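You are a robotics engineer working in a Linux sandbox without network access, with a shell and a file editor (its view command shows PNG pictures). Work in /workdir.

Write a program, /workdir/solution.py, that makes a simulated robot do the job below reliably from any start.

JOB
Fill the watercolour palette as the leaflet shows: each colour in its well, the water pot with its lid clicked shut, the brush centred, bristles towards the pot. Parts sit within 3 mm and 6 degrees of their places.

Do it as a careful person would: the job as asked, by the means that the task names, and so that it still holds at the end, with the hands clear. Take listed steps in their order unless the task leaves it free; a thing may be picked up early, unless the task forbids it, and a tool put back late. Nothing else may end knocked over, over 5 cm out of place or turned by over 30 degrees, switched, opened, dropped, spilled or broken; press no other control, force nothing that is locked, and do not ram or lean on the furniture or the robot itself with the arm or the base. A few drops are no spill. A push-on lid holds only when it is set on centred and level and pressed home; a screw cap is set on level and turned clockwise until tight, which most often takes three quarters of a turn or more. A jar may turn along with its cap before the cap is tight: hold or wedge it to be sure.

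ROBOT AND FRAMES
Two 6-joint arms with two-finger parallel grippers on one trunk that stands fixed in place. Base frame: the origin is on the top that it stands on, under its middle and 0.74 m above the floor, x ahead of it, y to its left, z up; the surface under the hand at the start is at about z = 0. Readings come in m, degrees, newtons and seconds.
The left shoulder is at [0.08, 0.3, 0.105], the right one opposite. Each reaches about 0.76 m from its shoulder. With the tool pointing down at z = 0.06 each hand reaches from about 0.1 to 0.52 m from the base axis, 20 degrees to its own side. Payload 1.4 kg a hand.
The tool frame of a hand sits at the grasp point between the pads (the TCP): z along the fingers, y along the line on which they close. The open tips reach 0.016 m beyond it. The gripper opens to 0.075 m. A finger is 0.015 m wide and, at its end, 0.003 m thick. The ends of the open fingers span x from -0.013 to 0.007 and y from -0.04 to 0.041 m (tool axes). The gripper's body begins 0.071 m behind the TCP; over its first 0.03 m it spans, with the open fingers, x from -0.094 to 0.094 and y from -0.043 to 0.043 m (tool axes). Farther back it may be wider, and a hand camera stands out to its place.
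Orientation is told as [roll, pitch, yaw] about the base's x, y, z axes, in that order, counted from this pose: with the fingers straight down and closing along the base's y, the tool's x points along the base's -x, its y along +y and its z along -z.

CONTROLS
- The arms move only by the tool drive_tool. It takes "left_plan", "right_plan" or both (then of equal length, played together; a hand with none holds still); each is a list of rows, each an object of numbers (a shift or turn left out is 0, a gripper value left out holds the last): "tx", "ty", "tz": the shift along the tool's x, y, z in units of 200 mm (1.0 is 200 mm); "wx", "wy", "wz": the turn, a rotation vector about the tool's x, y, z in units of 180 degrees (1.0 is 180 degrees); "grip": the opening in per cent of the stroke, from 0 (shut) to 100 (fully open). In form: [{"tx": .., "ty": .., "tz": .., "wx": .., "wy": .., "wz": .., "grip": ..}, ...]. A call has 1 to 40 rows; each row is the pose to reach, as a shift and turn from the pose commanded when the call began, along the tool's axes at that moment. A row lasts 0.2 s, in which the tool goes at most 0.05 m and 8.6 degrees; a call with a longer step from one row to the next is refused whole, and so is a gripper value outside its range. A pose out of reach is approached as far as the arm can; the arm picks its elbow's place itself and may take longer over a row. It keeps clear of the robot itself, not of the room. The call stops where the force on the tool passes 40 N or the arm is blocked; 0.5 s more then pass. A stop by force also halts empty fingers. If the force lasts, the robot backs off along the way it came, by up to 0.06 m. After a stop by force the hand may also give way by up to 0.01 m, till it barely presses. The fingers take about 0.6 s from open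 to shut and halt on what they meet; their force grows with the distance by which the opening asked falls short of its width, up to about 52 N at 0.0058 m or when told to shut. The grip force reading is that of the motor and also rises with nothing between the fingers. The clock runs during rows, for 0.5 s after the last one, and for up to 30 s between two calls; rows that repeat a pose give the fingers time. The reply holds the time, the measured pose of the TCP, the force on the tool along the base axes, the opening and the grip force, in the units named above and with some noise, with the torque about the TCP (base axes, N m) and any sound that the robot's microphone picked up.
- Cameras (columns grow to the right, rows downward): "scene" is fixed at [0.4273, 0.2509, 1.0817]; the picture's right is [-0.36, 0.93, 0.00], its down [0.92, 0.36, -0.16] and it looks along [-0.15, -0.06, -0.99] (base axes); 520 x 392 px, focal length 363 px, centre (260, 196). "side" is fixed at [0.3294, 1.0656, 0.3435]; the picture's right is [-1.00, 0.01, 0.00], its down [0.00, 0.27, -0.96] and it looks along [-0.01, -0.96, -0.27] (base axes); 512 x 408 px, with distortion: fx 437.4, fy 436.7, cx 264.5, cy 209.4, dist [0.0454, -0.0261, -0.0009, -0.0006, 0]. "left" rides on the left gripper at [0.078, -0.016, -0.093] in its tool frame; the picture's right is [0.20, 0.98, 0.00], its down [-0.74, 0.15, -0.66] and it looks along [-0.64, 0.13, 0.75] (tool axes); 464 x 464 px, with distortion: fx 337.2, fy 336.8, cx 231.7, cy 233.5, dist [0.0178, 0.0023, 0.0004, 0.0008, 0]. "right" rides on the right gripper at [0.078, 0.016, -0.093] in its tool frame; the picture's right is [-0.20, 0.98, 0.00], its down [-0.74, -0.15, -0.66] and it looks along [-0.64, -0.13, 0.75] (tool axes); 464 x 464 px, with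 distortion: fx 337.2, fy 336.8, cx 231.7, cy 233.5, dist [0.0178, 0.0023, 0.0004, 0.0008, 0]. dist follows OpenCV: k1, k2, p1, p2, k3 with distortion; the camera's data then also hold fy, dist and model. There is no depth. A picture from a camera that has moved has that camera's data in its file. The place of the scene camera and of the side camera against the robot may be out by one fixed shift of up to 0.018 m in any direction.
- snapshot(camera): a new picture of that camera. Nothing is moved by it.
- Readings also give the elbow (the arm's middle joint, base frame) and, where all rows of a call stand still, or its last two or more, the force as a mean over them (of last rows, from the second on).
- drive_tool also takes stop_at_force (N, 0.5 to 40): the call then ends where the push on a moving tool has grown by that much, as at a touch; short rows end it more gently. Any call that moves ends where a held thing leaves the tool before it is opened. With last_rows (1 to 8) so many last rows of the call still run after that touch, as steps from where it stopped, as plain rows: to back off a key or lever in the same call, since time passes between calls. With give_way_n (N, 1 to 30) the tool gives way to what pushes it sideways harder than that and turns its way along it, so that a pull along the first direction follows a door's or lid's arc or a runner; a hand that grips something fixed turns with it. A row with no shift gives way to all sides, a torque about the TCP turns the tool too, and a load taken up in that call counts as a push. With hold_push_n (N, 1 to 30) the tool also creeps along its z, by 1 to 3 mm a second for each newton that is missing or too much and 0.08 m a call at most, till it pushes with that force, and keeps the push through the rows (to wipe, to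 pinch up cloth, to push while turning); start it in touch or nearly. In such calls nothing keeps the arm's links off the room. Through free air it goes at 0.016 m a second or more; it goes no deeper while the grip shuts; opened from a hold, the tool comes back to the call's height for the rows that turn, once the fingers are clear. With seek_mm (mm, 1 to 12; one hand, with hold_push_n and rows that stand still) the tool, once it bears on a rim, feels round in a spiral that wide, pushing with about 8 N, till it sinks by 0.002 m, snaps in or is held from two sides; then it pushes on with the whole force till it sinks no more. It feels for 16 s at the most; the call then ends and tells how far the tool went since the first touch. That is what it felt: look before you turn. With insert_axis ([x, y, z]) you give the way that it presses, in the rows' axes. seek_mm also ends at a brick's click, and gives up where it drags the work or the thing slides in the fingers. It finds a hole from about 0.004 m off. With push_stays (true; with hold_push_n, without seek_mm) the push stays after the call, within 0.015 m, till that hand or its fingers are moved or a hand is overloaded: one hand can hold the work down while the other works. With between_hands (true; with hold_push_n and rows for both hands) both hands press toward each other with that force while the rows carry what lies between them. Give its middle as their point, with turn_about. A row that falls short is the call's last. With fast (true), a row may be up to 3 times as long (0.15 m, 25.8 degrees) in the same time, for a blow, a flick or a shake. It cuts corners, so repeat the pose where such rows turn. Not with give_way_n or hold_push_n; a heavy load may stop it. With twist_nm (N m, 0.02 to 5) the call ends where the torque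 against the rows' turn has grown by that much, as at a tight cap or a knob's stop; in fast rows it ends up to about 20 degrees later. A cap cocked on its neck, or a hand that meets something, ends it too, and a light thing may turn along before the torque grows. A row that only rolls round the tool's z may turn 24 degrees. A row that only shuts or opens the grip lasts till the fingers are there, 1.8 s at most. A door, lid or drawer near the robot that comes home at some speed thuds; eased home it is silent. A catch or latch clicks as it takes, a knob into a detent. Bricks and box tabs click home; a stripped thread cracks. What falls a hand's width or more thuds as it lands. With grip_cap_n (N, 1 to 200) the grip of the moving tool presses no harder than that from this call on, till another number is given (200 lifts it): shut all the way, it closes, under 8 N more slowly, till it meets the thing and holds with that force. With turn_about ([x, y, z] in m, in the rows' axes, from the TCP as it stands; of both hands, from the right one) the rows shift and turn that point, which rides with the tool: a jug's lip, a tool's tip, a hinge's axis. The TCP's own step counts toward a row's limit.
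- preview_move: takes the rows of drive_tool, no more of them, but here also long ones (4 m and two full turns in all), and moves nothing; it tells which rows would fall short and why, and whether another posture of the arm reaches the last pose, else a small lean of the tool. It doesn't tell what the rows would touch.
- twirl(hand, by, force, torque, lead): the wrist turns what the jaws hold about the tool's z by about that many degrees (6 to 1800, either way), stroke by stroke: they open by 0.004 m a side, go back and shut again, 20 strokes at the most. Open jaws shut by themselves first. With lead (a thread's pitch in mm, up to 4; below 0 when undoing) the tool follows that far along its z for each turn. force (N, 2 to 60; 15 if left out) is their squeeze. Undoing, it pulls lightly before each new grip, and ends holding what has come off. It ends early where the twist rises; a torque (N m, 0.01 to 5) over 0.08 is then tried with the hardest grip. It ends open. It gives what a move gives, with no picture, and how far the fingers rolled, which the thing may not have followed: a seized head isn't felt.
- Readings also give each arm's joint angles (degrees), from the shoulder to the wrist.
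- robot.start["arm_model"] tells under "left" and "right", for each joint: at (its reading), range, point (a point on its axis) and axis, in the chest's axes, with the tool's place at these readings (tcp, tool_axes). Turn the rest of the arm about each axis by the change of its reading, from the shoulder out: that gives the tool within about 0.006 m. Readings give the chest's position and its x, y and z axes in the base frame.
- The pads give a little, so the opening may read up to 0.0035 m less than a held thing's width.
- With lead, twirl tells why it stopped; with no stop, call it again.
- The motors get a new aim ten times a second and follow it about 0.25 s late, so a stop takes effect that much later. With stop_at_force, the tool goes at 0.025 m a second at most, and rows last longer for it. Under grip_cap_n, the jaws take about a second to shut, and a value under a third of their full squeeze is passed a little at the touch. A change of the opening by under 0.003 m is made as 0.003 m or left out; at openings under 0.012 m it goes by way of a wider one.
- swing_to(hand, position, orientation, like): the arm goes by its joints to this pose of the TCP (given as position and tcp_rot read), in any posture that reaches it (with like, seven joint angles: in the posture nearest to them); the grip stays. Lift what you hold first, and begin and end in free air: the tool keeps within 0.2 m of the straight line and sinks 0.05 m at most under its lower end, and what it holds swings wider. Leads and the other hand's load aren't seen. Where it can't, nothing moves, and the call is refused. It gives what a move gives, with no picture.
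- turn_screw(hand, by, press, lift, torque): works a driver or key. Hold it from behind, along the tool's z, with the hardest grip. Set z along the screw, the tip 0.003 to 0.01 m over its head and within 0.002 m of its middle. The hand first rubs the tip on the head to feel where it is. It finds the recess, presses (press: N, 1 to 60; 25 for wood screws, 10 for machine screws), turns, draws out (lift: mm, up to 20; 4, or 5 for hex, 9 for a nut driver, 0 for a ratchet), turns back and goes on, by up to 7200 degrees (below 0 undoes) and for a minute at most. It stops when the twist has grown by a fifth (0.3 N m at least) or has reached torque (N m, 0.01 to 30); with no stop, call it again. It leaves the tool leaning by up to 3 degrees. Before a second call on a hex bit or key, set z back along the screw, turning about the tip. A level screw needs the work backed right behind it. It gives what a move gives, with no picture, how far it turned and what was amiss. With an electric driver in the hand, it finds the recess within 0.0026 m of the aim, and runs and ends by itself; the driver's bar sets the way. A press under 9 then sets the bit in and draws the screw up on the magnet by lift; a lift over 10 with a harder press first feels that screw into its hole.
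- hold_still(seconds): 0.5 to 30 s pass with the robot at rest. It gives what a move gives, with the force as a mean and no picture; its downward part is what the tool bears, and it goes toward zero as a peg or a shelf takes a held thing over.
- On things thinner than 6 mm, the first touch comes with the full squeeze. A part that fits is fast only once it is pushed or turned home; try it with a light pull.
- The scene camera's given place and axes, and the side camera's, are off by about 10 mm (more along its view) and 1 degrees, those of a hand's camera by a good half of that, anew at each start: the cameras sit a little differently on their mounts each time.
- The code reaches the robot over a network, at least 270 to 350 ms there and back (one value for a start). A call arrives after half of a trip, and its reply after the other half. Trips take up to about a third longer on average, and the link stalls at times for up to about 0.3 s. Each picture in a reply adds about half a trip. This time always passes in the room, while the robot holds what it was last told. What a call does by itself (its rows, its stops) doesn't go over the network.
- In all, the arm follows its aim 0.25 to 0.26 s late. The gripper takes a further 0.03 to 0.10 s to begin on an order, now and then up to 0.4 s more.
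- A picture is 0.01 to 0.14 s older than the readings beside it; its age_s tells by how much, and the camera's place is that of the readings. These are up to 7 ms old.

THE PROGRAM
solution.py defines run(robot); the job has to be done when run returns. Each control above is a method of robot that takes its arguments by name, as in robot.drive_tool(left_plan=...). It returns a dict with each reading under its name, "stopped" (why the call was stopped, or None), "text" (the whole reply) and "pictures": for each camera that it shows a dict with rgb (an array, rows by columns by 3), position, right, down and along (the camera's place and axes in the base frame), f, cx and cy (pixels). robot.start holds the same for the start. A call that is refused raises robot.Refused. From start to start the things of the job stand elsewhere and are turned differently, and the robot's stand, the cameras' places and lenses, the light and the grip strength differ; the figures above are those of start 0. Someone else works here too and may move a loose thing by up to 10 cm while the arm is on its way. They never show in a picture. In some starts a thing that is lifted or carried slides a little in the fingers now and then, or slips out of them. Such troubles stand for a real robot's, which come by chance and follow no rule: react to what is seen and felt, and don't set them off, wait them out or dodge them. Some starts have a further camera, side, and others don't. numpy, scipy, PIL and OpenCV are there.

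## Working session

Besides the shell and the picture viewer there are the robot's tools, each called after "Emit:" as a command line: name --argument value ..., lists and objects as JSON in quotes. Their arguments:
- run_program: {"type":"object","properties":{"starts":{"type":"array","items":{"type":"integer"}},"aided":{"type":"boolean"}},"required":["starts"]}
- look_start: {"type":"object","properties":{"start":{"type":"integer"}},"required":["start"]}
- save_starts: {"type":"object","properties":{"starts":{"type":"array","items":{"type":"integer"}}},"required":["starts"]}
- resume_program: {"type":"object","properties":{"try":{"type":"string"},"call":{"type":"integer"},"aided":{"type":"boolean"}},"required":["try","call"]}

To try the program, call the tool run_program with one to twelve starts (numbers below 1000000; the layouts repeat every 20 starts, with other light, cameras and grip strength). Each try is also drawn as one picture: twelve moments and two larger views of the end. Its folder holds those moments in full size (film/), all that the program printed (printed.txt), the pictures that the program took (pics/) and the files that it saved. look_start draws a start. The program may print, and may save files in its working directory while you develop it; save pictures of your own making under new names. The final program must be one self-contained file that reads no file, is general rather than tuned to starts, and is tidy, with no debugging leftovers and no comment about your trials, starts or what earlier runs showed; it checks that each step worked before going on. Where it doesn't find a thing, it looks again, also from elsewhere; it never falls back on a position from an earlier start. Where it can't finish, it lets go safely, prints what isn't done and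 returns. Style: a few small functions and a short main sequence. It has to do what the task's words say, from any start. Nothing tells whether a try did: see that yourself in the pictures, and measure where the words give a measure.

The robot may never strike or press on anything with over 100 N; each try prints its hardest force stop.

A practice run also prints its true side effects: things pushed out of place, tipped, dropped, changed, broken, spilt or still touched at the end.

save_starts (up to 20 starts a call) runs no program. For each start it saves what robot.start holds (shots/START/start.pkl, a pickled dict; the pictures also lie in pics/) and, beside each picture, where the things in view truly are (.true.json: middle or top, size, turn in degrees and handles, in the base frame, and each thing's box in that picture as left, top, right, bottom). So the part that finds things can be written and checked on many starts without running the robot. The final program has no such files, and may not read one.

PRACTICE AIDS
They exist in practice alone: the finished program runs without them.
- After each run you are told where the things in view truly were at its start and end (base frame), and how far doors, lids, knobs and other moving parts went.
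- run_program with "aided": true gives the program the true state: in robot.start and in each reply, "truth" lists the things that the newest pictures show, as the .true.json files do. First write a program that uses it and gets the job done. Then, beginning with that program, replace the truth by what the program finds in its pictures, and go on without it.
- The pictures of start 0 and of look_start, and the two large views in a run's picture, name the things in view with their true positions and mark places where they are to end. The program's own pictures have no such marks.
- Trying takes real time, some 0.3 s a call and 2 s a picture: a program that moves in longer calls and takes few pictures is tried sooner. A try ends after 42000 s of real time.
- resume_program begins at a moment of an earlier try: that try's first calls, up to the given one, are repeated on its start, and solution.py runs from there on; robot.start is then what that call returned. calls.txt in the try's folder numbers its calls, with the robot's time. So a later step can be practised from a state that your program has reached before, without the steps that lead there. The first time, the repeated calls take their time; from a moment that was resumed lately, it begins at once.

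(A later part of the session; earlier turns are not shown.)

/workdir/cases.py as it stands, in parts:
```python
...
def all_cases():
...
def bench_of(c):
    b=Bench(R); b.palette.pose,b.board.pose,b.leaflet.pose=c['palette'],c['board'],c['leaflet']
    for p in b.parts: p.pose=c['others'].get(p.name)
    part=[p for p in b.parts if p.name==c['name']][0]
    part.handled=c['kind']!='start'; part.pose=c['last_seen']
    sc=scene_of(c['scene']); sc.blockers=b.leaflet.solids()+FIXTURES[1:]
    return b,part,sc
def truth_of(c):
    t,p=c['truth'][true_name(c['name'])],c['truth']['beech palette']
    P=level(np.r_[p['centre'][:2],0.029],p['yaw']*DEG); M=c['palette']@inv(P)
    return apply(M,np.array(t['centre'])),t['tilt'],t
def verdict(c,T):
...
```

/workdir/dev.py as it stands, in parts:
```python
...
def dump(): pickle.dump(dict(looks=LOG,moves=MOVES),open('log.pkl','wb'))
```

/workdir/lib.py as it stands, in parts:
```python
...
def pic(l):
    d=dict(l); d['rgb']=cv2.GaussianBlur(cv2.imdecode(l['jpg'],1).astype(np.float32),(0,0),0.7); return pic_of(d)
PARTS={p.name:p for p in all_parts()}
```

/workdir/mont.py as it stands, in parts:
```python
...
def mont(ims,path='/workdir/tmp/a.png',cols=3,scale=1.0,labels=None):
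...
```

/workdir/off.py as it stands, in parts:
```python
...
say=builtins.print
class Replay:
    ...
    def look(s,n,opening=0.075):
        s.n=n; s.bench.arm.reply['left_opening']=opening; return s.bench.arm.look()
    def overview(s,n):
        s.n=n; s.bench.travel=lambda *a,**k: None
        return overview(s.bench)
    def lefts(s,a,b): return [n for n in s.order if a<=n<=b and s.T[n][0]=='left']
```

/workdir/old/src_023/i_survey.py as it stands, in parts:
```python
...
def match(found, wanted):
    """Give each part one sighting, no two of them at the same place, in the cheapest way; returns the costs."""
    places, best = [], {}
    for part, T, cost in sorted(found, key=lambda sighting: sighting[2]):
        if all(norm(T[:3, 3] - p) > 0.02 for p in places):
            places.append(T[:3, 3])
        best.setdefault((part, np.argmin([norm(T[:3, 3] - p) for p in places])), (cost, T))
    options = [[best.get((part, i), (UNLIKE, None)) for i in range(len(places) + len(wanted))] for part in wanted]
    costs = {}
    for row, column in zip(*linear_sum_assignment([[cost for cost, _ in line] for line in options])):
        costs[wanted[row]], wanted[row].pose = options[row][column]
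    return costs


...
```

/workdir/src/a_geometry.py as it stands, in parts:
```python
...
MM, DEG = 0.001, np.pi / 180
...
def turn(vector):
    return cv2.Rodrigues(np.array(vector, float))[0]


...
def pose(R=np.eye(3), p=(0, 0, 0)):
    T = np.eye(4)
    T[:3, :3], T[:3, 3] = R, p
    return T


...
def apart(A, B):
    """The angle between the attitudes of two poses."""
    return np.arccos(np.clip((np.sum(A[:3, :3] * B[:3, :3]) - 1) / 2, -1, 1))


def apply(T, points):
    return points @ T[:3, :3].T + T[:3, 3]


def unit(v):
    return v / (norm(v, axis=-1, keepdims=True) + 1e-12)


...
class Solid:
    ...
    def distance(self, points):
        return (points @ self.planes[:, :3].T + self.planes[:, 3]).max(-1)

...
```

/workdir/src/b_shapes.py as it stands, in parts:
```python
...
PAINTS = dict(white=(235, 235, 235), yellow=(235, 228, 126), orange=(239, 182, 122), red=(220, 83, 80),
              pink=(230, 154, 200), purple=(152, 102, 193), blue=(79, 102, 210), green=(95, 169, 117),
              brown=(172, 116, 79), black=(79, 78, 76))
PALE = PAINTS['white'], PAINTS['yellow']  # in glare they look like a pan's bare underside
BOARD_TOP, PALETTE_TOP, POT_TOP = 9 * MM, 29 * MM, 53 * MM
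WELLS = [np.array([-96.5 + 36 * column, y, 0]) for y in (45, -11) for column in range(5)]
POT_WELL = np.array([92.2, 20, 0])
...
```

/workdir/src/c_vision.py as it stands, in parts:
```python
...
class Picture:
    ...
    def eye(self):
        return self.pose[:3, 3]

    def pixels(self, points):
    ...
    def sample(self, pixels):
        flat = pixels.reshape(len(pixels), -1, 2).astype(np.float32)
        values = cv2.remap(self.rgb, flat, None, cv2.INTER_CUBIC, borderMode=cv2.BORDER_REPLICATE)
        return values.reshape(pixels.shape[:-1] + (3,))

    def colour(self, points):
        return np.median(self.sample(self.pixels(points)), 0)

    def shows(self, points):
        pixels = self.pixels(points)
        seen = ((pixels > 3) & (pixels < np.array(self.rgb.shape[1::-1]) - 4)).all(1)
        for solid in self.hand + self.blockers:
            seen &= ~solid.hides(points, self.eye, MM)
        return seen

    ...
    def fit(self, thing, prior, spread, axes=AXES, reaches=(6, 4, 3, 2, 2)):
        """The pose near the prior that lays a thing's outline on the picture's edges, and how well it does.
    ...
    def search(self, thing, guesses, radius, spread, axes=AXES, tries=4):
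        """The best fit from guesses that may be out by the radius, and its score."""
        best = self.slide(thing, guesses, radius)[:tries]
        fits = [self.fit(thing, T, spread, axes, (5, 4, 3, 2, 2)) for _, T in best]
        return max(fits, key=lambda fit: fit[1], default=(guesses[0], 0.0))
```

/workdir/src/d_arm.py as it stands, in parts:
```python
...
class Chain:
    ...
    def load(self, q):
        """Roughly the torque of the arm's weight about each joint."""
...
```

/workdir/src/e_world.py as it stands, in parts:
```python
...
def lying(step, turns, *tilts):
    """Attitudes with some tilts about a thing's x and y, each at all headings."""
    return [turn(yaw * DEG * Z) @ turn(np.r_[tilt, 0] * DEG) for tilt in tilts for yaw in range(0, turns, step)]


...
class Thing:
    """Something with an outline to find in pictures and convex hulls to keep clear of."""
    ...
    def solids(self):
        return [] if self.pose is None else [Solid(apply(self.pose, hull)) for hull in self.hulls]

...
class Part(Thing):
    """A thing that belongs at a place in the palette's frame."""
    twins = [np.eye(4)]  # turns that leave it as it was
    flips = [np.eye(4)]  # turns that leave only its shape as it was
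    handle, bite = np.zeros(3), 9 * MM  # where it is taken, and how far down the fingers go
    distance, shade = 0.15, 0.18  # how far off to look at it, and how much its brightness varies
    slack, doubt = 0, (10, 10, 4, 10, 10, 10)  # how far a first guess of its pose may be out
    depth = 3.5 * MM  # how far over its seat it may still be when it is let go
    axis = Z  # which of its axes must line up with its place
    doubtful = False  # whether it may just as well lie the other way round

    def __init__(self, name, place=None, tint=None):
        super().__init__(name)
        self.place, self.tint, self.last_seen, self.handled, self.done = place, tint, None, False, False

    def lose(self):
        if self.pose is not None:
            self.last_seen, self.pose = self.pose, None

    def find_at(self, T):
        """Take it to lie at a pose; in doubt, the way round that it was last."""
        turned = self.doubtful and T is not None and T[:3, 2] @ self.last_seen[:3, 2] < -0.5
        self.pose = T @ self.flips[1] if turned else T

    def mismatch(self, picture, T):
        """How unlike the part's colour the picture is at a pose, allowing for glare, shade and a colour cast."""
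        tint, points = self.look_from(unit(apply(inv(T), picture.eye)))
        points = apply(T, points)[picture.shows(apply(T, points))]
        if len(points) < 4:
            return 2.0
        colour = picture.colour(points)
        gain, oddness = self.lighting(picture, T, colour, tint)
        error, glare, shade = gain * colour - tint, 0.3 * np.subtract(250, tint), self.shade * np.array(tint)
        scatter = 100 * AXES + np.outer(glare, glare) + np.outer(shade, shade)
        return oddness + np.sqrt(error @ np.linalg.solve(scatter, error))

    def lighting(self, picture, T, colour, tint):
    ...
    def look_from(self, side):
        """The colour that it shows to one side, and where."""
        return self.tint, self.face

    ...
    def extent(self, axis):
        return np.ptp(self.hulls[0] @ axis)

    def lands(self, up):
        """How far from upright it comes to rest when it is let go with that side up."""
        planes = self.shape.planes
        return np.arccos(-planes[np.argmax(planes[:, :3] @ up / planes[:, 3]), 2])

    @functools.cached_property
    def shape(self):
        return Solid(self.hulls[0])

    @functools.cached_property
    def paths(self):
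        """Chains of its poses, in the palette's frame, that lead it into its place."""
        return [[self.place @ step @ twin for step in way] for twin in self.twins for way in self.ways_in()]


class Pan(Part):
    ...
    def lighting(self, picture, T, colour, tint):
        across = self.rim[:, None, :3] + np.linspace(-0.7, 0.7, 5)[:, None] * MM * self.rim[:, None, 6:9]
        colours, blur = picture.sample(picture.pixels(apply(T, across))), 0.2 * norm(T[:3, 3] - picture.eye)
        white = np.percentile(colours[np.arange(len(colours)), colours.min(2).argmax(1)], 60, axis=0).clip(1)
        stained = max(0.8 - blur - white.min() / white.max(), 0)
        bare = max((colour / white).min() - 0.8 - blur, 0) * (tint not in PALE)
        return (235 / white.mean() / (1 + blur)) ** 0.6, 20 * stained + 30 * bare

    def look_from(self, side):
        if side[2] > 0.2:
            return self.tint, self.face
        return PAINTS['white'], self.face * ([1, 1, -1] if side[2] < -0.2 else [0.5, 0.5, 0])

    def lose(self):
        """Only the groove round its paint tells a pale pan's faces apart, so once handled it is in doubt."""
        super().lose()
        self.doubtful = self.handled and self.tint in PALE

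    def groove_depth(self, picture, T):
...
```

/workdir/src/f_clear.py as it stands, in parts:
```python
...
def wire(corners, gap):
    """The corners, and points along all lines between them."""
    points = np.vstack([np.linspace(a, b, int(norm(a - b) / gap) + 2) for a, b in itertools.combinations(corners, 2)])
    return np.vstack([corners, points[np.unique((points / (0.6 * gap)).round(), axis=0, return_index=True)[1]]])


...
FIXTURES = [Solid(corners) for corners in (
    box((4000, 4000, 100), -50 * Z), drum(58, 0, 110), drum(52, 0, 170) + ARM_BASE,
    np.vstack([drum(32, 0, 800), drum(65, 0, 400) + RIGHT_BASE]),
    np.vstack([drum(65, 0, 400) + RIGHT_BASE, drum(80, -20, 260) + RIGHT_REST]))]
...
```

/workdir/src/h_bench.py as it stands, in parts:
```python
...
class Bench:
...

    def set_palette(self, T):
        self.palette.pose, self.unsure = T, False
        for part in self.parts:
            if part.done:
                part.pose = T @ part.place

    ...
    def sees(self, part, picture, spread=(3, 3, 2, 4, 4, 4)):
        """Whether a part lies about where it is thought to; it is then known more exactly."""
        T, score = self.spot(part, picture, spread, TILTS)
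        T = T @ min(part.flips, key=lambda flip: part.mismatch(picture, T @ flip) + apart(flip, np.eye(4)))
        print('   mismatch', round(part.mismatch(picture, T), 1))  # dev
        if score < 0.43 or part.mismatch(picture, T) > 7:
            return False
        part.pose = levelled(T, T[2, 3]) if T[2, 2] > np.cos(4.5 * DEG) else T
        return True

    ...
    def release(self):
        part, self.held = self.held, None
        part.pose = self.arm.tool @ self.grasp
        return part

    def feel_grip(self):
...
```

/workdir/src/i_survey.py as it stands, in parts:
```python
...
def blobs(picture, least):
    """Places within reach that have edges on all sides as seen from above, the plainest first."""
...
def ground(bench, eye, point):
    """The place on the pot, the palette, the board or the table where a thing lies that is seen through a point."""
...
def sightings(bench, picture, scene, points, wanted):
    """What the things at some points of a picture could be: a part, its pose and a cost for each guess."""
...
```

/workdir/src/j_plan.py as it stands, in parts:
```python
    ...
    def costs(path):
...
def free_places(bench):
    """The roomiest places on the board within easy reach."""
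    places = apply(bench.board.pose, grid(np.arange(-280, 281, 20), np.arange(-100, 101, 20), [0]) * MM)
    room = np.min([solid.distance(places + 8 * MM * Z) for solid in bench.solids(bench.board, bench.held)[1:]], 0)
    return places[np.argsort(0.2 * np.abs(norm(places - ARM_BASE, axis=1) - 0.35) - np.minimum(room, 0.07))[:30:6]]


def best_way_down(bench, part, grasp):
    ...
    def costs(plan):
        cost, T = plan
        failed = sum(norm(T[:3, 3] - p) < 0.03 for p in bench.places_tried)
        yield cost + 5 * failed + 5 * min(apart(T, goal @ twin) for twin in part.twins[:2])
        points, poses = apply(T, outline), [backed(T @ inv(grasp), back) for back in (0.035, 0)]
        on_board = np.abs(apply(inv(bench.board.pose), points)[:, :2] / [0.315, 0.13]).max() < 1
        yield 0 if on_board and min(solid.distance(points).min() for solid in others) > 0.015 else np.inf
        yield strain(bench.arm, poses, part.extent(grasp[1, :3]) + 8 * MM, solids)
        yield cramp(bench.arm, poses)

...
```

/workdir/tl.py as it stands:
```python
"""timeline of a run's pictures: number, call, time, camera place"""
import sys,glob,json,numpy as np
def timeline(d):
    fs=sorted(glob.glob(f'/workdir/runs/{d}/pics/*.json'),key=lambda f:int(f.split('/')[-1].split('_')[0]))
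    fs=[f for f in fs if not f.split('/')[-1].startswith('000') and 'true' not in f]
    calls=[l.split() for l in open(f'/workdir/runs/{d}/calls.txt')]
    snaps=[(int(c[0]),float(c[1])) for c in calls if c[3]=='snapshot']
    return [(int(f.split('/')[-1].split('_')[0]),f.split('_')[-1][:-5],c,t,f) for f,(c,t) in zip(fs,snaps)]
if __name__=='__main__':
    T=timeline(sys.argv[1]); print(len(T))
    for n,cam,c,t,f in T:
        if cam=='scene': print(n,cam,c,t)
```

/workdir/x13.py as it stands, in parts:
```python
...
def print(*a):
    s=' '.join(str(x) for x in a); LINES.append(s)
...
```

```bash
cat /tmp/bash_jobs.1000/fe889fe02b64/stdout /tmp/bash_jobs.1000/fe889fe02b64/stderr
```

```text
same
112 Counter({('set down', 90): 36, ('start', 0): 31, ('set down', 180): 28, ('set down', 0): 16, ('start', 45): 1})
3 106 pink pan set down 90 [('rest', 12.5), ('rest', 12.5), ('rest', 12.5)]
6 106 orange pan set down 90 [('flip', 7.5), ('flip', 7.5), ('flip', 7.5)]
7 106 orange pan set down 180 [('rest', 9.2), ('rest', 9.2), ('rest', 9.2)]
10 106 purple pan set down 180 [('rest', 11.0), ('rest', 9.4), ('rest', 9.4)]
12 106 brown pan set down 90 [('flip', 7.4), ('flip', 7.4), ('ok', 5.6)]
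13 106 brown pan set down 180 [('ok', 10.2), ('rest', 8.1), ('rest', 8.1)]
16 110 pink pan set down 180 [('ok', 10.6), ('ok', 10.6), ('rest', 10.2)]
26 110 black pan set down 90 [('flip', 8.5), ('flip', 8.5), ('flip', 8.5)]
27 110 black pan set down 180 [('rest', 9.9), ('rest', 9.9), ('rest', 9.9)]
33 28 orange pan set down 180 [('rest', 8.5), ('rest', 7.8), ('rest', 7.8)]
39 28 brown pan set down 180 [('rest', 10.5), ('rest', 9.4), ('rest', 9.4)]
44 5 orange pan set down 0 [('none', 13.0), ('ok', 6.9), ('ok', 6.7)]
45 5 orange pan set down 90 [('ok', 10.9), ('rest', 10.4), ('ok', 10.1)]
46 5 orange pan set down 180 [('ok', 10.0), ('ok', 9.7), ('rest', 9.6)]
49 5 red pan set down 180 [('rest', 8.0), ('rest', 8.0), ('rest', 8.0)]
50 5 yellow pan start 27 [('ok', 7.4), ('rest', 6.4), ('rest', 6.4)]
52 5 yellow pan set down 180 [('ok', 9.3), ('ok', 9.3), ('rest', 9.0)]
55 61 pink pan set down 180 [('rest', 8.6), ('rest', 8.6), ('rest', 8.6)]
58 61 orange pan set down 90 [('rest', 7.5), ('rest', 7.5), ('ok', 7.3)]
59 61 orange pan set down 180 [('ok', 11.9), ('rest', 10.3), ('ok', 10.2)]
65 61 green pan set down 180 [('rest', 7.7), ('rest', 7.7), ('rest', 7.7)]
67 62 pink pan set down 90 [('rest', 8.2), ('rest', 8.2), ('rest', 8.2)]
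68 62 pink pan set down 180 [('ok', 9.9), ('rest', 8.5), ('rest', 8.5)]
70 62 orange pan set down 90 [('ok', 8.4), ('flip', 7.5), ('flip', 7.5)]
72 62 orange pan set down 180 [('rest', 9.2), ('rest', 9.2), ('rest', 9.2)]
75 62 blue pan set down 90 [('flip', 9.3), ('flip', 9.3), ('ok', 7.4)]
76 62 blue pan set down 180 [('ok', 10.2), ('rest', 10.0), ('rest', 10.0)]
78 62 purple pan set down 90 [('flip', 12.0), ('flip', 12.0), ('ok', 9.3)]
79 62 purple pan set down 180 [('rest', 9.1), ('rest', 9.1), ('place', 6.9)]
88 89 orange pan set down 180 [('rest', 9.3), ('rest', 8.3), ('rest', 8.3)]
95 89 green pan set down 90 [('none', 13.0), ('none', 13.0), ('ok', 6.5)]
96 89 green pan set down 90 [('flip', 8.8), ('flip', 8.8), ('ok', 7.7)]
97 89 green pan set down 180 [('rest', 11.3), ('rest', 7.8), ('rest', 7.8)]
99 97 pink pan set down 90 [('flip', 7.9), ('flip', 7.9), ('ok', 6.5)]
103 97 orange pan set down 180 [('rest', 9.5), ('rest', 9.5), ('rest', 9.3)]
111 97 purple pan set down 180 [('ok', 10.4), ('rest', 9.3), ('rest', 9.3)]
0 Counter({'ok': 87, 'rest': 16, 'flip': 7, 'none': 2}) plain 59
1 Counter({'ok': 80, 'rest': 23, 'flip': 8, 'none': 1}) plain 67
2 Counter({'ok': 86, 'rest': 22, 'flip': 3, 'place': 1}) plain 76

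real	10m20.027s
user	10m4.476s
sys	0m10.135s
```

```bash
cd /workdir; cat > t76.py <<'E'
from off import *
r=Replay('029_start110'); b=r.bench; P={p.name.split()[0]:p for p in b.parts}; part=P['pink']
T0=pose(turn(np.pi*Y),(0.5,0.28,0.016)); ims=[];lab=[]
scenes=[n for n in r.order if r.T[n][0]=='scene' and 309<n<=1371]
for a,s in zip([309]+scenes,scenes):
    ns=r.lefts(a,s)
    for n in ns[-(9 if s==1371 else 3):]:
        p=r.look(n); ims.append(p.rgb.clip(0,255).astype(np.uint8)[:330,60:400]); lab.append(n)
mont(ims,cols=9,labels=lab,scale=.48)
E
python3 t76.py
```

```text
(no output)
```

View /workdir/tmp/a.png

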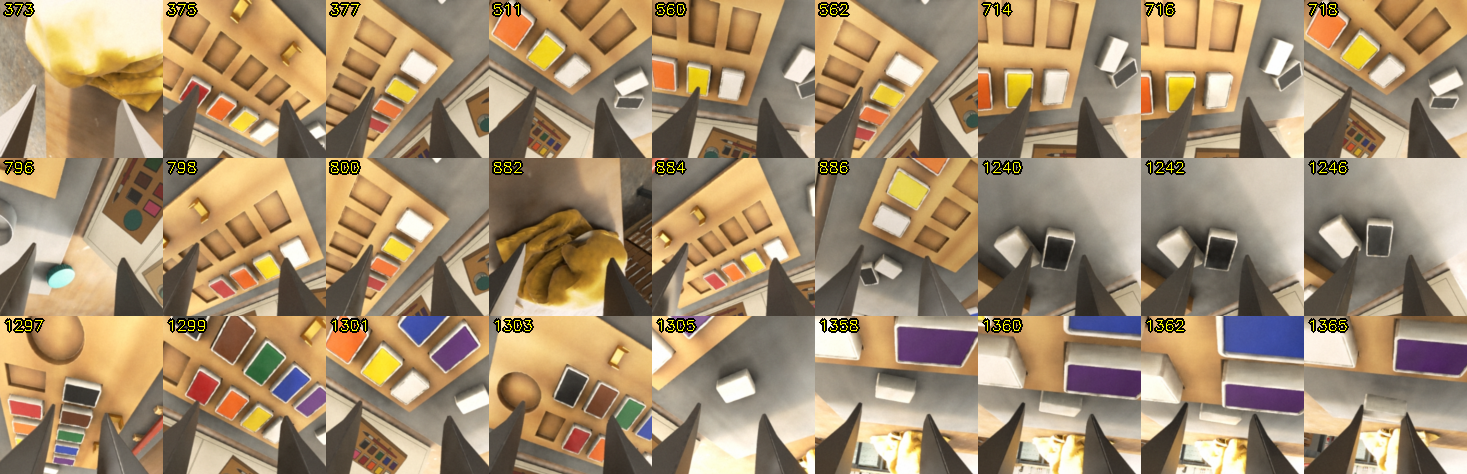

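```bash
cd /workdir; cat > t77.py <<'E'
from cases import *
rows=[]
def feats(p,T,name,kind,src):
    pan=PARTS[name]; side=unit(apply(inv(T),p.eye)); tint,pts=pan.look_from(side); pts=apply(T,pts); pts=pts[p.shows(pts)]
    if len(pts)<4 or abs(side[2])<0.3: return
    across=pan.rim[:,None,:3]+np.linspace(-0.7,0.7,5)[:,None]*MM*pan.rim[:,None,6:9]
    cs=p.sample(p.pixels(apply(T if side[2]>0 else T@pan.flips[1],across))); white=np.percentile(cs[np.arange(len(cs)),cs.min(2).argmax(1)],60,axis=0).clip(1)
    rows.append(dict(name=name,kind='paint' if side[2]>0 else 'under',colour=p.colour(pts),white=white,dist=norm(T[:3,3]-p.eye),src=src))
for d in sorted(glob.glob('runs/02[012]_start*')):
    try: L=pickle.load(open(d+'/log.pkl','rb'))['looks']
    except Exception: continue
    for i,l in enumerate(L):
        fs=[f for f in l['fits'] if f['name'].endswith(' pan') and f['score']>0.55 and f['T'][2,2]>0.8]
        if fs:
            p=pic(l)
            for f in fs: feats(p,f['T'],f['name'],'',(d[5:],i))
tub=Thing('tub'); tub.outline=tub_outline
for i,c in enumerate(all_cases()):
    q,tilt,t=truth_of(c); pics=[pic(l) for l in c['pics']]
    if 20<tilt<70: continue
    rest=(0,0) if not 50<tilt<130 else (0,90) if q[2]<0.0245 else (90,0)
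    fits=[p.search(tub,[pose(R,q) for R in lying(10,180,rest)],0.006,(4,4,1,1,1,10),tries=4) for p in pics]
    T=max(fits,key=lambda f:sum(p.fit(tub,f[0],(3,3,1,1,1,2))[1] for p in pics))[0]
    T=max((T,T@Pan.flips[1]),key=lambda T:T[:3,2]@c['last_seen'][:3,2] if 50<tilt<130 else T[2,2]*(90-tilt))
    for k,p in enumerate(pics): feats(p,p.fit(tub,T,(2,2,1,1,1,2))[0],c['name'],'',('case',i,k))
pickle.dump(rows,open('tmp/colours.pkl','wb')); print(len(rows))
E
time python3 t77.py; cat > t78.py <<'E'
import pickle,numpy as np
R=pickle.load(open('tmp/colours.pkl','rb'))
for n in 'white yellow orange red pink purple blue green brown black'.split():
    rs=[r for r in R if r['name']==n+' pan' and r['kind']=='paint']; hot=sorted([r for r in rs if r['colour'].max()>248],key=lambda r:-r['colour'].sum())
    print(n,len(rs),len(hot),' '.join('%d,%d,%d/%d'%(*r['colour'],r['white'].min()) for r in hot[:12:1 if len(hot)<14 else 2]), '| palest cool:', ' '.join('%d,%d,%d/%d'%(*r['colour'],r['white'].min()) for r in sorted([r for r in rs if r['colour'].max()<=248],key=lambda r:-(r['colour']/r['white']).min())[:3]))
rs=[r for r in R if r['kind']=='under']; print('under',len(rs),sum(r['colour'].max()>248 for r in rs),' '.join('%d,%d,%d/%d'%(*r['colour'],r['white'].min()) for r in sorted(rs,key=lambda r:r['colour'].min()/r['colour'].max())[:8]))
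E
python3 t78.py
```

```text
5212
white 658 202 254,254,254/254 254,254,254/235 254,254,254/253 254,254,254/254 254,254,254/251 254,254,254/250 | palest cool: 229,223,210/170 209,208,202/165 216,214,204/171
yellow 425 93 254,254,244/244 252,254,221/235 254,254,213/242 253,254,196/232 254,252,187/226 254,254,181/236 | palest cool: 230,218,180/185 235,226,183/200 241,238,194/218
orange 511 135 254,254,224/249 254,249,212/238 254,250,200/251 254,242,201/247 254,235,198/225 254,237,191/246 | palest cool: 239,202,169/212 242,203,167/215 243,201,170/219
red 469 20 254,244,245/242 254,140,137/252 252,130,129/249 254,121,114/253 253,113,106/253 254,105,96/242 | palest cool: 242,150,150/195 183,119,107/167 199,126,112/181
pink 590 109 254,222,254/253 254,221,252/253 254,212,254/251 254,203,254/250 254,205,251/251 254,212,239/239 | palest cool: 228,191,202/213 197,126,157/156 218,157,194/197
purple 527 5 250,246,240/239 233,159,254/250 214,158,254/254 207,151,250/254 209,131,251/253 | palest cool: 233,230,227/225 207,183,210/219 187,176,222/251
blue 438 8 133,161,254/253 109,139,251/252 96,135,254/254 98,122,251/253 91,122,254/255 85,120,254/254 83,123,254/253 90,116,249/253 | palest cool: 139,150,220/231 127,149,244/244 108,120,194/202
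green 421 1 170,250,194/250 | palest cool: 169,233,187/252 167,231,186/252 161,242,179/252
brown 456 8 253,205,170/237 254,194,140/240 254,182,148/253 249,187,140/229 252,176,114/216 249,173,108/238 248,168,112/242 252,161,98/243 | palest cool: 221,199,190/225 157,136,136/212 192,162,161/254
black 602 0  | palest cool: 196,203,212/234 187,195,202/226 167,174,181/207
under 115 90 182,166,139/163 225,210,195/238 212,198,184/218 157,151,137/185 204,192,178/203 230,216,202/237 217,204,191/220 196,190,173/187
real	1m21.510s
user	1m5.938s
sys	0m3.482s
```

```bash
cd /workdir; cat > t79.py <<'E'
from off import *
r=Replay('029_start110'); b=r.bench; P={p.name.split()[0]:p for p in b.parts}; part=P['pink']
for p in b.parts[:4]: p.done=True
sc=r.overview(309); W=wire(Pan.hulls[0],12*MM); white=P['white']
for n in r.lefts(309,375):
    p=r.look(n); p.blockers=sc.blockers
    pts=[q for q in blobs(p,14) if norm(q-p.eye)<0.3 and norm(q[:2]-[.48,.24])<0.09]
    for _,T,cost in sorted(sightings(b,p,sc,pts,[part]),key=lambda s:s[2]):
        if cost<13 and all(norm(T[:3,3]-o.pose[:3,3])>0.011 for o in b.parts[:4]):
            say(n,'%.1f'%cost,(T[:3,3]*1e3).round(),T[2,:3].round(1),'to white %.0f, in white %.0f, wire in white %.0f'%(1e3*norm(T[:3,3]-white.pose[:3,3]),1e3*white.solids()[0].distance(T[:3,3]),1e3*white.solids()[0].distance(apply(T,W)).min()),'gap %.0f'%(1e3*min(s.distance(apply(T,W)).min() for s in FIXTURES[:1]+b.board.solids()+b.palette.solids())))
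E
time python3 t79.py
```

```text
311 12.8 [499. 280.  16.] [ 0.1 -0.  -1. ] to white 84, in white 63, wire in white 48 gap -1
313 10.9 [462. 211.  45.] [ 0.  1. -0.] to white 19, in white 8, wire in white -5 gap -2
313 12.2 [500. 280.  15.] [ 0. -0. -1.] to white 84, in white 63, wire in white 48 gap -2
324 10.0 [501. 281.  19.] [-0.9 -0.2  0.4] to white 84, in white 64, wire in white 49 gap -6
324 10.7 [503. 282.  17.] [ 0.5 -0.2 -0.8] to white 86, in white 67, wire in white 48 gap -7
337 10.1 [462. 210.  45.] [0.  1.  0.1] to white 19, in white 8, wire in white -5 gap -3
337 12.0 [500. 279.  15.] [ 0. -0. -1.] to white 82, in white 62, wire in white 47 gap -1
349 11.6 [503. 282.  12.] [-1. -0. -0.] to white 87, in white 66, wire in white 56 gap -10
349 12.0 [499. 279.  16.] [ 0.1 -0.  -1. ] to white 83, in white 62, wire in white 47 gap -1
349 12.8 [505. 283.  14.] [ 0.6 -0.1 -0.8] to white 88, in white 68, wire in white 51 gap -9
364 12.6 [503. 282.  18.] [ 0.6 -0.1 -0.8] to white 86, in white 66, wire in white 48 gap -6
real	0m28.210s
user	0m27.894s
sys	0m0.716s
```

```bash
cd /workdir; python3 - <<'E'
import re
def sub(f,a,b):
    s=open(f).read(); assert s.count(a)==1,(f,a,s.count(a)); open(f,'w').write(s.replace(a,b))
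f='src/e_world.py'
sub(f,"""    doubtful = False  # whether it may just as well lie the other way round
""","""    doubtful = False  # whether it has yet to be seen which way round it lies
""")
sub(f,"""        self.place, self.tint, self.last_seen, self.handled, self.done = place, tint, None, False, False
""","""        self.place, self.tint, self.done = place, tint, False
        self.last_seen = self.released = None  # its poses when it was last seen and when it last left the fingers
""")
sub(f,'''    def find_at(self, T):
        """Take it to lie at a pose; in doubt, the way round that it was last."""
        turned = self.doubtful and T is not None and T[:3, 2] @ self.last_seen[:3, 2] < -0.5
        self.pose = T @ self.flips[1] if turned else T
''','''    def surprise(self, T):
        """A cost for a pose: parts lie upright, but near where one left the fingers it may have tumbled."""
        if self.released is not None and norm((T - self.released)[:2, 3]) < 0.06:
            return 1.5 * np.sqrt(abs(1 - T[:3, 2] @ self.released[:3, 2]))
        return 4 * np.sqrt(abs(1 - T[2, 2]))
''')
sub(f,'''        """How unlike the part's colour the picture is at a pose, allowing for glare, shade and a colour cast."""
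''','''        """How unlike the part's colour the picture is at a pose, allowing for glare, shade and overexposure."""
''')
sub(f,'''        error, glare, shade = gain * colour - tint, 0.3 * np.subtract(250, tint), self.shade * np.array(tint)
        scatter = 100 * AXES + np.outer(glare, glare) + np.outer(shade, shade)
        return oddness + np.sqrt(error @ np.linalg.solve(scatter, error))
''','''
        def cost(excess):
            shown = np.minimum(np.multiply(tint, 1 + excess), 255 * gain if excess else 255)
            error, glare, shade = gain * colour - shown, 0.3 * (250 - shown), self.shade * shown
            scatter = 100 * AXES + np.outer(glare, glare) + np.outer(shade, shade)
            return 3 * excess + np.sqrt(error @ np.linalg.solve(scatter, error))

        return oddness + min(map(cost, np.linspace(0, 1, 11) if colour.max() > BLOWN_OUT else [0]))
''')
sub(f,'''        bare = max((colour / white).min() - 0.8 - blur, 0) * (tint not in PALE)
''','''        bare = max((colour / white).min() - 0.8 - blur, 0) * (tint not in (LIGHT if colour.max() > BLOWN_OUT else PALE))
''')
sub(f,'''        """Only the groove round its paint tells a pale pan's faces apart, so once handled it is in doubt."""
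        super().lose()
        self.doubtful = self.handled and self.tint in PALE
''','''        super().lose()
        self.doubtful = self.released is not None
''')
f='src/b_shapes.py'
sub(f,'''PALE = PAINTS['white'], PAINTS['yellow']  # in glare they look like a pan's bare underside
''','''PALE = PAINTS['white'], PAINTS['yellow']  # in glare they look like a pan's bare underside
LIGHT, BLOWN_OUT = PALE + (PAINTS['orange'], PAINTS['pink']), 248  # and so do these where a picture is that bright
''')
f='src/h_bench.py'
sub(f,'''        part.pose = self.arm.tool @ self.grasp
        return part
''','''        part.pose = part.released = self.arm.tool @ self.grasp
        return part
''')
sub(f,'''        T = T @ min(part.flips, key=lambda flip: part.mismatch(picture, T @ flip) + apart(flip, np.eye(4)))
''','''        trust = 2 if part.released is None else 1
        T = T @ min(part.flips, key=lambda flip: part.mismatch(picture, T @ flip) + trust * apart(flip, np.eye(4)))
''')
sub(f,'''    def set_palette(self, T):
''','''    def footing(self, part, T):
        """A cost for a pose in which a pan would float, be sunk in what it lies on, or reach into another part."""
        if not isinstance(part, Pan):
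            return 0
        points = apply(T, part.outside)
        tops = FIXTURES[:1] + self.board.solids() + self.palette.solids()
        others = [solid for other in self.parts if other is not part for solid in other.solids()]
        above, beside = (min([solid.distance(points).min() for solid in solids] + [1]) / MM for solids in (tops, others))
        return max(abs(min(above, beside)) - 3, 0) / 1.5 + max(-beside - 2, 0)

    def set_palette(self, T):
''')
f='src/e_world.py'
sub(f,'''    @functools.cached_property
    def paths(self):
''','''    @functools.cached_property
    def outside(self):
        return wire(self.hulls[0], 12 * MM)

    @functools.cached_property
    def paths(self):
''')
E
grep -n "wire(\|handled\|find_at\|last_seen" src/*.py | cut -c1-170; sed -n 100,175p src/i_survey.py
```

```text
src/e_world.py:76:        self.last_seen = self.released = None  # its poses when it was last seen and when it last left the fingers
src/e_world.py:80:            self.last_seen, self.pose = self.pose, None
src/e_world.py:139:        return wire(self.hulls[0], 12 * MM)
src/f_clear.py:5:def wire(corners, gap):
src/f_clear.py:20:FINGER_POINTS = np.vstack([wire(np.array(piece) * MM, gap * MM) for piece, gap in zip(FINGER_PIECES, (6, 16))])
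src/f_clear.py:21:BODY_POINTS = np.vstack([wire(box((108, 110, 26), (-42, 0, -78)), 30 * MM), drum(34, -190, -130) - 44 * MM * X,
src/h_bench.py:55:        load = apply(self.grasp, wire(self.held.hulls[0], 12 * MM)) if self.held else np.zeros((0, 3))
src/i_survey.py:151:        wanted[row].find_at(T)
src/i_survey.py:206:            if part.last_seen is not None and search.costs[part] > PLAIN:
src/i_survey.py:207:                search.look_at(part.last_seen[:3, 3], 0)
src/j_plan.py:75:    goal, outline, plans = bench.palette.pose @ part.place, wire(part.hulls[0], 12 * MM), []
src/k_handle.py:27:        pan.find_at(min(poses, key=lambda T: pan.mismatch(picture, T) - T[:3, 2] @ likely))
src/k_handle.py:40:            pan.last_seen = pan.pose = pan.pose @ pan.flips[1]
src/k_handle.py:63:    if part.handled and isinstance(part, Pan):
src/k_handle.py:72:    part.handled, bench.misses, arm.heard = True, 0, ''
src/k_handle.py:194:    place = apply(bench.palette.pose @ part.place, wire(part.hulls[0], 6 * MM))


def blobs(picture, least):
    """Places within reach that have edges on all sides as seen from above, the plainest first."""
    plan = cv2.GaussianBlur(picture.sample(picture.pixels(PLAN)), (0, 0), 0.8)
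    slope, walls = np.stack(np.gradient(plan, axis=(0, 1)), -1), []
    for x, y, _ in ring(12):
        wall = np.maximum(norm(slope @ [x, y], axis=2) - 0.6 * norm(slope @ [y, -x], axis=2), 0)
        walls.append(np.max([np.roll(wall, (round(r * x), round(r * y)), (0, 1)) for r in range(2, 14)], 0))
    enclosed = cv2.GaussianBlur(np.exp(np.log1p(walls).mean(0)), (0, 0), 3)
    peaks = (enclosed == cv2.dilate(enclosed, np.ones((15, 15)))) & (enclosed > least)
    points = PLAN[peaks][np.argsort(-enclosed[peaks])]
    return [p for p in points[picture.shows(points)] if 0.09 < norm(p - ARM_BASE) < 0.69]


def ground(bench, eye, point):
    """The place on the pot, the palette, the board or the table where a thing lies that is seen through a point."""
    pots = [(POT_TOP, part) for part in bench.parts if part.done and isinstance(part, Pot)]
    for top, thing in pots + [(PALETTE_TOP, bench.palette), (BOARD_TOP, bench.board), (MM, None)]:
        foot = eye + (point - eye) * (top + 0.01 - eye[2]) / (point[2] - eye[2]) - 0.01 * Z
        if thing is None or any(solid.distance(foot - 5 * MM * Z) < 0 for solid in thing.solids()):
            return foot


def sightings(bench, picture, scene, points, wanted):
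    """What the things at some points of a picture could be: a part, its pose and a cost for each guess."""
    found = []
    for probe, weight in PROBES:
        parts = [part for part in wanted if type(part) is type(probe)]
        for point in points[:1 if isinstance(probe, Brush) else None] * bool(parts):
            foot = ground(bench, picture.eye, point)
            guesses = [pose(R, foot + Z * probe.extent(R[2]) / 2) for R in probe.rests]
            T, score = picture.search(probe, guesses, 0.6 * probe.extent(Y) + probe.slack, probe.doubt, tries=3)
            score *= weight * min(0.2 + picture.shows(apply(T, picture.trace(probe.outline, T)[0][:, :3])).mean(), 1)
            for part, flip in itertools.product(parts * int(score > 0.5), probe.flips):
                cost = 15 * (0.8 - score) + 10 * norm(T[:3, 3] - picture.eye) + 4 * np.sqrt(abs(1 - (T @ flip)[2, 2]))
                found.append((part, T @ flip, cost + part.mismatch(picture, T @ flip) + part.mismatch(scene, T @ flip)))
    return found


def match(found, wanted):
    """Give each part one sighting, no two of them at the same place, in the cheapest way; returns the costs."""
    places, best = [], {}
    for part, T, cost in sorted(found, key=lambda sighting: sighting[2]):
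        if all(norm(T[:3, 3] - p) > 0.02 for p in places):
            places.append(T[:3, 3])
        best.setdefault((part, np.argmin([norm(T[:3, 3] - p) for p in places])), (cost, T))
    options = [[best.get((part, i), (UNLIKE, None)) for i in range(len(places) + len(wanted))] for part in wanted]
    costs = {}
    for row, column in zip(*linear_sum_assignment([[cost for cost, _ in line] for line in options])):
        costs[wanted[row]], T = options[row][column]
        wanted[row].find_at(T)
    return costs


class Search:
    """A search with the hand's camera for all parts but some known ones."""

    def __init__(self, bench, scene, known):
        self.bench, self.scene, self.known, self.found = bench, scene, known, []
        self.wanted = [part for part in bench.parts if part not in known]
        self.costs = dict.fromkeys(self.wanted, UNLIKE)
        for part in self.wanted:
            part.lose()

    def look_at(self, target, roll):
        """Look round a place; gives a test of what other places that picture has shown well."""
        try:
            picture = self.bench.view(target, 0.17, roll)
        except Trouble:
            return lambda p: False
        picture.blockers = self.scene.blockers
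        near = [p for p in [target] + blobs(picture, 14) if norm(p - picture.eye) < 0.3]
        for part, T, cost in sightings(self.bench, picture, self.scene, near, self.wanted):
            if all(norm(T[:3, 3] - other.pose[:3, 3]) > 0.011 for other in self.known):
                self.found.append((part, T, cost))
```

```bash
cd /workdir; cat > sub.py <<'E'
def sub(f,a,b):
    f='/workdir/src/'+f; s=open(f).read(); assert s.count(a)==1,(f,a,s.count(a)); open(f,'w').write(s.replace(a,b))
E
python3 - <<'E'
from sub import sub
f='h_bench.py'
s=open('src/'+f).read(); a=s.index('    def footing'); b=s.index('    def set_palette')
sub(f,s[a:b],'''    def footing(self, part, T, neighbours):
        """A cost for a pose in which a pan would float, be sunk in what it lies on, or reach into a neighbour."""
        def gap(things):
            gaps = [solid.distance(apply(T, part.outside)).min() for thing in things for solid in thing.solids()]
            return min(gaps + [apply(T, part.outside)[:, 2].min()]) / MM

        if not isinstance(part, Pan):
            return 0
        return max(abs(gap([self.board, self.palette] + neighbours)) - 3, 0) / 1.5 + max(-gap(neighbours) - 2, 0)

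''')
sub(f,"apply(self.grasp, wire(self.held.hulls[0], 12 * MM))","apply(self.grasp, self.held.outside)")
f='j_plan.py'
sub(f,"goal, outline, plans = bench.palette.pose @ part.place, wire(part.hulls[0], 12 * MM), []\n    places = free_places(bench)\n","goal, places, plans = bench.palette.pose @ part.place, free_places(bench), []\n")
sub(f,"apply(T, outline)","apply(T, part.outside)")
f='i_survey.py'
sub(f,"""                cost = 15 * (0.8 - score) + 10 * norm(T[:3, 3] - picture.eye) + 4 * np.sqrt(abs(1 - (T @ flip)[2, 2]))
""","""                cost = 15 * (0.8 - score) + 10 * norm(T[:3, 3] - picture.eye) + part.surprise(T @ flip)
""")
sub(f,"""        costs[wanted[row]], T = options[row][column]
        wanted[row].find_at(T)
""","""        costs[wanted[row]], wanted[row].pose = options[row][column]
""")
sub(f,"self.found.append((part, T, cost))","self.found.append((part, T, cost + self.bench.footing(part, T, self.known)))")
E
cat > t80.py <<'E'
from cases import *
import collections
C=all_cases(); tub=Thing('tub'); tub.outline=tub_outline; out=[]
k0=int(sys.argv[1])
for i,c in list(enumerate(C))[k0::2]:
    b,part,sc=bench_of(c); pics=[pic(l) for l in c['pics']]; S=[]; q=c['last_seen'][:3,3]
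    part.released=c['last_seen'] if c['kind']!='start' else None
    for p in pics:
        p.blockers=sc.blockers
        near=[x for x in [q]+blobs(p,14) if norm(x-q)<0.1]
        S.append([(T,cost-part.surprise(T)) for _,T,cost in sightings(b,p,sc,near,[part])])
    best=min((s for s in S[0]+S[1]+S[2]),key=lambda s:s[1]+3*(norm(s[0][:3,3]-truth_of(c)[0])>0.02)*9,default=(c['last_seen'],))[0]
    first=min(S[0],key=lambda s:s[1]+part.surprise(s[0])+b.footing(part,s[0],[o for o in b.parts if o is not part]),default=(best,))[0]
    cands=[(-1,first)]
    for p in pics: p.blockers=[s for o in b.parts+[b.palette,b.leaflet] if o is not part for s in o.solids()]
    for k,p in enumerate(pics):
        foot=ground(b,p.eye,first[:3,3])
        for tilt in ((0,0),(90,0),(0,90)):
            cands.append((k,p.search(tub,[pose(R,foot+Z*part.extent(R[2])/2) for R in lying(15,180,tilt)],0.015,(10,10,1,1,1,10),tries=3)[0]))
    rows=[]
    for k,T in cands:
        for flip in part.flips:
            fits=[p.fit(tub,T@flip,(2,2,1,1,1,2)) for p in pics]; own=[p.fit(part,T@flip,(2,2,1,1,1,2))[1] for p in pics]
            rows.append(dict(k=k,T=T@flip,score=[s for _,s in fits],own=own,mm=[part.mismatch(p,F) for p,(F,_) in zip(pics,fits)],Fs=[F for F,_ in fits],v=verdict(c,T@flip),foot=b.footing(part,T@flip,[o for o in b.parts if o is not part])))
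    out.append(dict(i=i,S=[[(T,cost,b.footing(part,T,[o for o in b.parts if o is not part]),verdict(c,T)) for T,cost in s] for s in S],rows=rows,told=c['last_seen'],kind=c['kind'],name=c['name'],start=c['start'],tilt=truth_of(c)[1]))
pickle.dump(out,open(f'tmp/cand{k0}.pkl','wb'))
E
export OMP_NUM_THREADS=1 OPENBLAS_NUM_THREADS=1; time (python3 t80.py 0 & python3 t80.py 1; wait)
```

```text
real	5m30.710s
user	10m42.785s
sys	0m7.882s
```

```bash
cd /workdir; cat > t81.py <<'E'
import pickle,numpy as np,collections,itertools
from numpy.linalg import norm
D=sorted(pickle.load(open('tmp/cand0.pkl','rb'))+pickle.load(open('tmp/cand1.pkl','rb')),key=lambda d:d['i'])
def prior(T,told,w): return w*np.sqrt(abs(1-T[:3,2]@told[:3,2]))
def slip(told): T=np.eye(4); T[:3,3]=told[:3,3]; return T
print('footing of right sightings at start',np.round(sorted([min([s for s in S if s[3]=='ok'],key=lambda s:s[1])[2] for d in D if d['kind']=='start' for S in d['S'] if any(s[3]=='ok' for s in S)])[-12:],1))
for mode in ('start','told','slip'):
    for n in (1,2,3):
        cnt=collections.Counter(); plain=0; costs=[]
        for d in D:
            if (d['kind']=='start')!=(mode=='start'): continue
            told=d['told'] if mode=='told' else slip(d['told'])
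            f=[(c+ft+(prior(T,told,1.5) if mode!='start' and norm((T-told)[:2,3])<0.06 else 4*np.sqrt(abs(1-T[2,2]))),v) for S in d['S'][:n] for T,c,ft,v in S]
            c,v=min(f,default=(13,'none')); cnt[v if c<13 else 'none']+=1; plain+=c<8; costs.append(c)
        print('search',mode,n,dict(cnt),'plain',plain,np.round(sorted(costs)[-5:],1))
def run(views,w,wf,wm,mode,key='score',show=False):
    cnt=collections.Counter()
    for d in D:
        if d['kind']=='start' and mode=='told': continue
        told=d['told'] if mode=='told' else slip(d['told'])
        for vs in views:
            vs=[v for v in vs if v<len(d['S'])]
            rows=[r for r in d['rows'] if r['k'] in vs or r['k']==-1]
            r=min(rows,key=lambda r:prior(r['T'],told,w)+wf*r['foot']+np.mean([-15*r[key][v]+wm*r['mm'][v] for v in vs]))
            cnt[r['v']]+=1
            if show and r['v']!='ok': print('  ',d['i'],d['start'],d['name'],round(d['tilt']),vs,r['v'],np.round([r['score'][v] for v in vs],2),np.round([r['mm'][v] for v in vs],1),round(r['foot'],1),'| best ok',[(np.round([o['score'][v] for v in vs],2),np.round([o['mm'][v] for v in vs],1),round(o['foot'],1)) for o in sorted([o for o in rows if o['v']=='ok'],key=lambda o:-sum(o['score'][v] for v in vs))[:1]])
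    return dict(cnt)
one,two,three=[(0,),(1,),(2,)],[(0,1),(1,2),(0,2)],[(0,1,2)]*3
if __name__=='__main__':
  for views,name in ((one,1),(two,2),(three,3)):
    for w,wf,wm in ((1.5,1,1),(1.5,0,1),(1.5,.5,.5),(1,.5,.5),(.7,.5,.35),(2.5,1,1)):
        print(name,(w,wf,wm),run(views,w,wf,wm,'told'),run(views,w,wf,wm,'slip'))
E
python3 t81.py
```

```text
footing of right sightings at start [0.8 1.1 1.3 1.4 1.4 1.5 1.6 1.7 1.7 2.2 2.4 3.4]
search start 1 {'ok': 32} plain 31 [6.5 6.8 7.3 7.9 8.6]
search start 2 {'ok': 31, 'rest': 1} plain 32 [6.  6.  7.1 7.3 7.8]
search start 3 {'ok': 31, 'rest': 1} plain 32 [5.9 6.  6.  6.1 7.3]
search told 1 {'ok': 72, 'rest': 5, 'flip': 1, 'none': 2} plain 68 [ 9.1  9.4  9.5 13.2 15.4]
search told 2 {'ok': 73, 'rest': 6, 'flip': 1} plain 72 [8.5 9.1 9.2 9.5 9.8]
search told 3 {'ok': 80} plain 75 [8.1 8.4 8.5 8.7 8.8]
search slip 1 {'ok': 65, 'flip': 7, 'rest': 6, 'none': 2} plain 65 [ 9.4  9.5 10.6 14.4 15.4]
search slip 2 {'ok': 63, 'flip': 8, 'rest': 9} plain 71 [ 8.9  9.4  9.5 10.6 11. ]
search slip 3 {'ok': 69, 'flip': 5, 'rest': 6} plain 75 [ 8.1  8.3  8.3  8.4 10.3]
1 (1.5, 1, 1) {'ok': 227, 'rest': 8, 'place': 3, 'flip': 2} {'ok': 288, 'rest': 13, 'flip': 32, 'place': 3}
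1 (1.5, 0, 1) {'ok': 226, 'rest': 9, 'place': 3, 'flip': 2} {'ok': 286, 'rest': 14, 'flip': 33, 'place': 3}
1 (1.5, 0.5, 0.5) {'ok': 226, 'rest': 9, 'place': 3, 'flip': 2} {'ok': 261, 'rest': 12, 'flip': 60, 'place': 3}
1 (1, 0.5, 0.5) {'ok': 225, 'rest': 10, 'place': 3, 'flip': 2} {'ok': 282, 'rest': 13, 'flip': 38, 'place': 3}
1 (0.7, 0.5, 0.35) {'ok': 224, 'rest': 11, 'place': 3, 'flip': 2} {'ok': 282, 'rest': 13, 'flip': 38, 'place': 3}
1 (2.5, 1, 1) {'ok': 228, 'rest': 7, 'place': 3, 'flip': 2} {'ok': 262, 'rest': 13, 'flip': 58, 'place': 3}
2 (1.5, 1, 1) {'ok': 236, 'place': 3, 'flip': 1} {'ok': 308, 'flip': 25, 'place': 3}
2 (1.5, 0, 1) {'ok': 236, 'place': 3, 'flip': 1} {'ok': 308, 'flip': 25, 'place': 3}
2 (1.5, 0.5, 0.5) {'ok': 234, 'place': 3, 'flip': 3} {'ok': 279, 'flip': 54, 'place': 3}
2 (1, 0.5, 0.5) {'ok': 236, 'place': 3, 'flip': 1} {'ok': 301, 'flip': 32, 'place': 3}
2 (0.7, 0.5, 0.35) {'ok': 236, 'place': 3, 'flip': 1} {'ok': 299, 'flip': 34, 'place': 3}
2 (2.5, 1, 1) {'ok': 234, 'place': 3, 'flip': 3} {'ok': 281, 'flip': 52, 'place': 3}
3 (1.5, 1, 1) {'ok': 237, 'place': 3} {'ok': 312, 'flip': 21, 'place': 3}
3 (1.5, 0, 1) {'ok': 237, 'place': 3} {'ok': 312, 'flip': 21, 'place': 3}
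3 (1.5, 0.5, 0.5) {'ok': 234, 'place': 3, 'flip': 3} {'ok': 282, 'flip': 51, 'place': 3}
3 (1, 0.5, 0.5) {'ok': 234, 'place': 3, 'flip': 3} {'ok': 306, 'flip': 27, 'place': 3}
3 (0.7, 0.5, 0.35) {'ok': 234, 'place': 3, 'flip': 3} {'ok': 306, 'flip': 27, 'place': 3}
3 (2.5, 1, 1) {'ok': 234, 'place': 3, 'flip': 3} {'ok': 282, 'flip': 51, 'place': 3}
```

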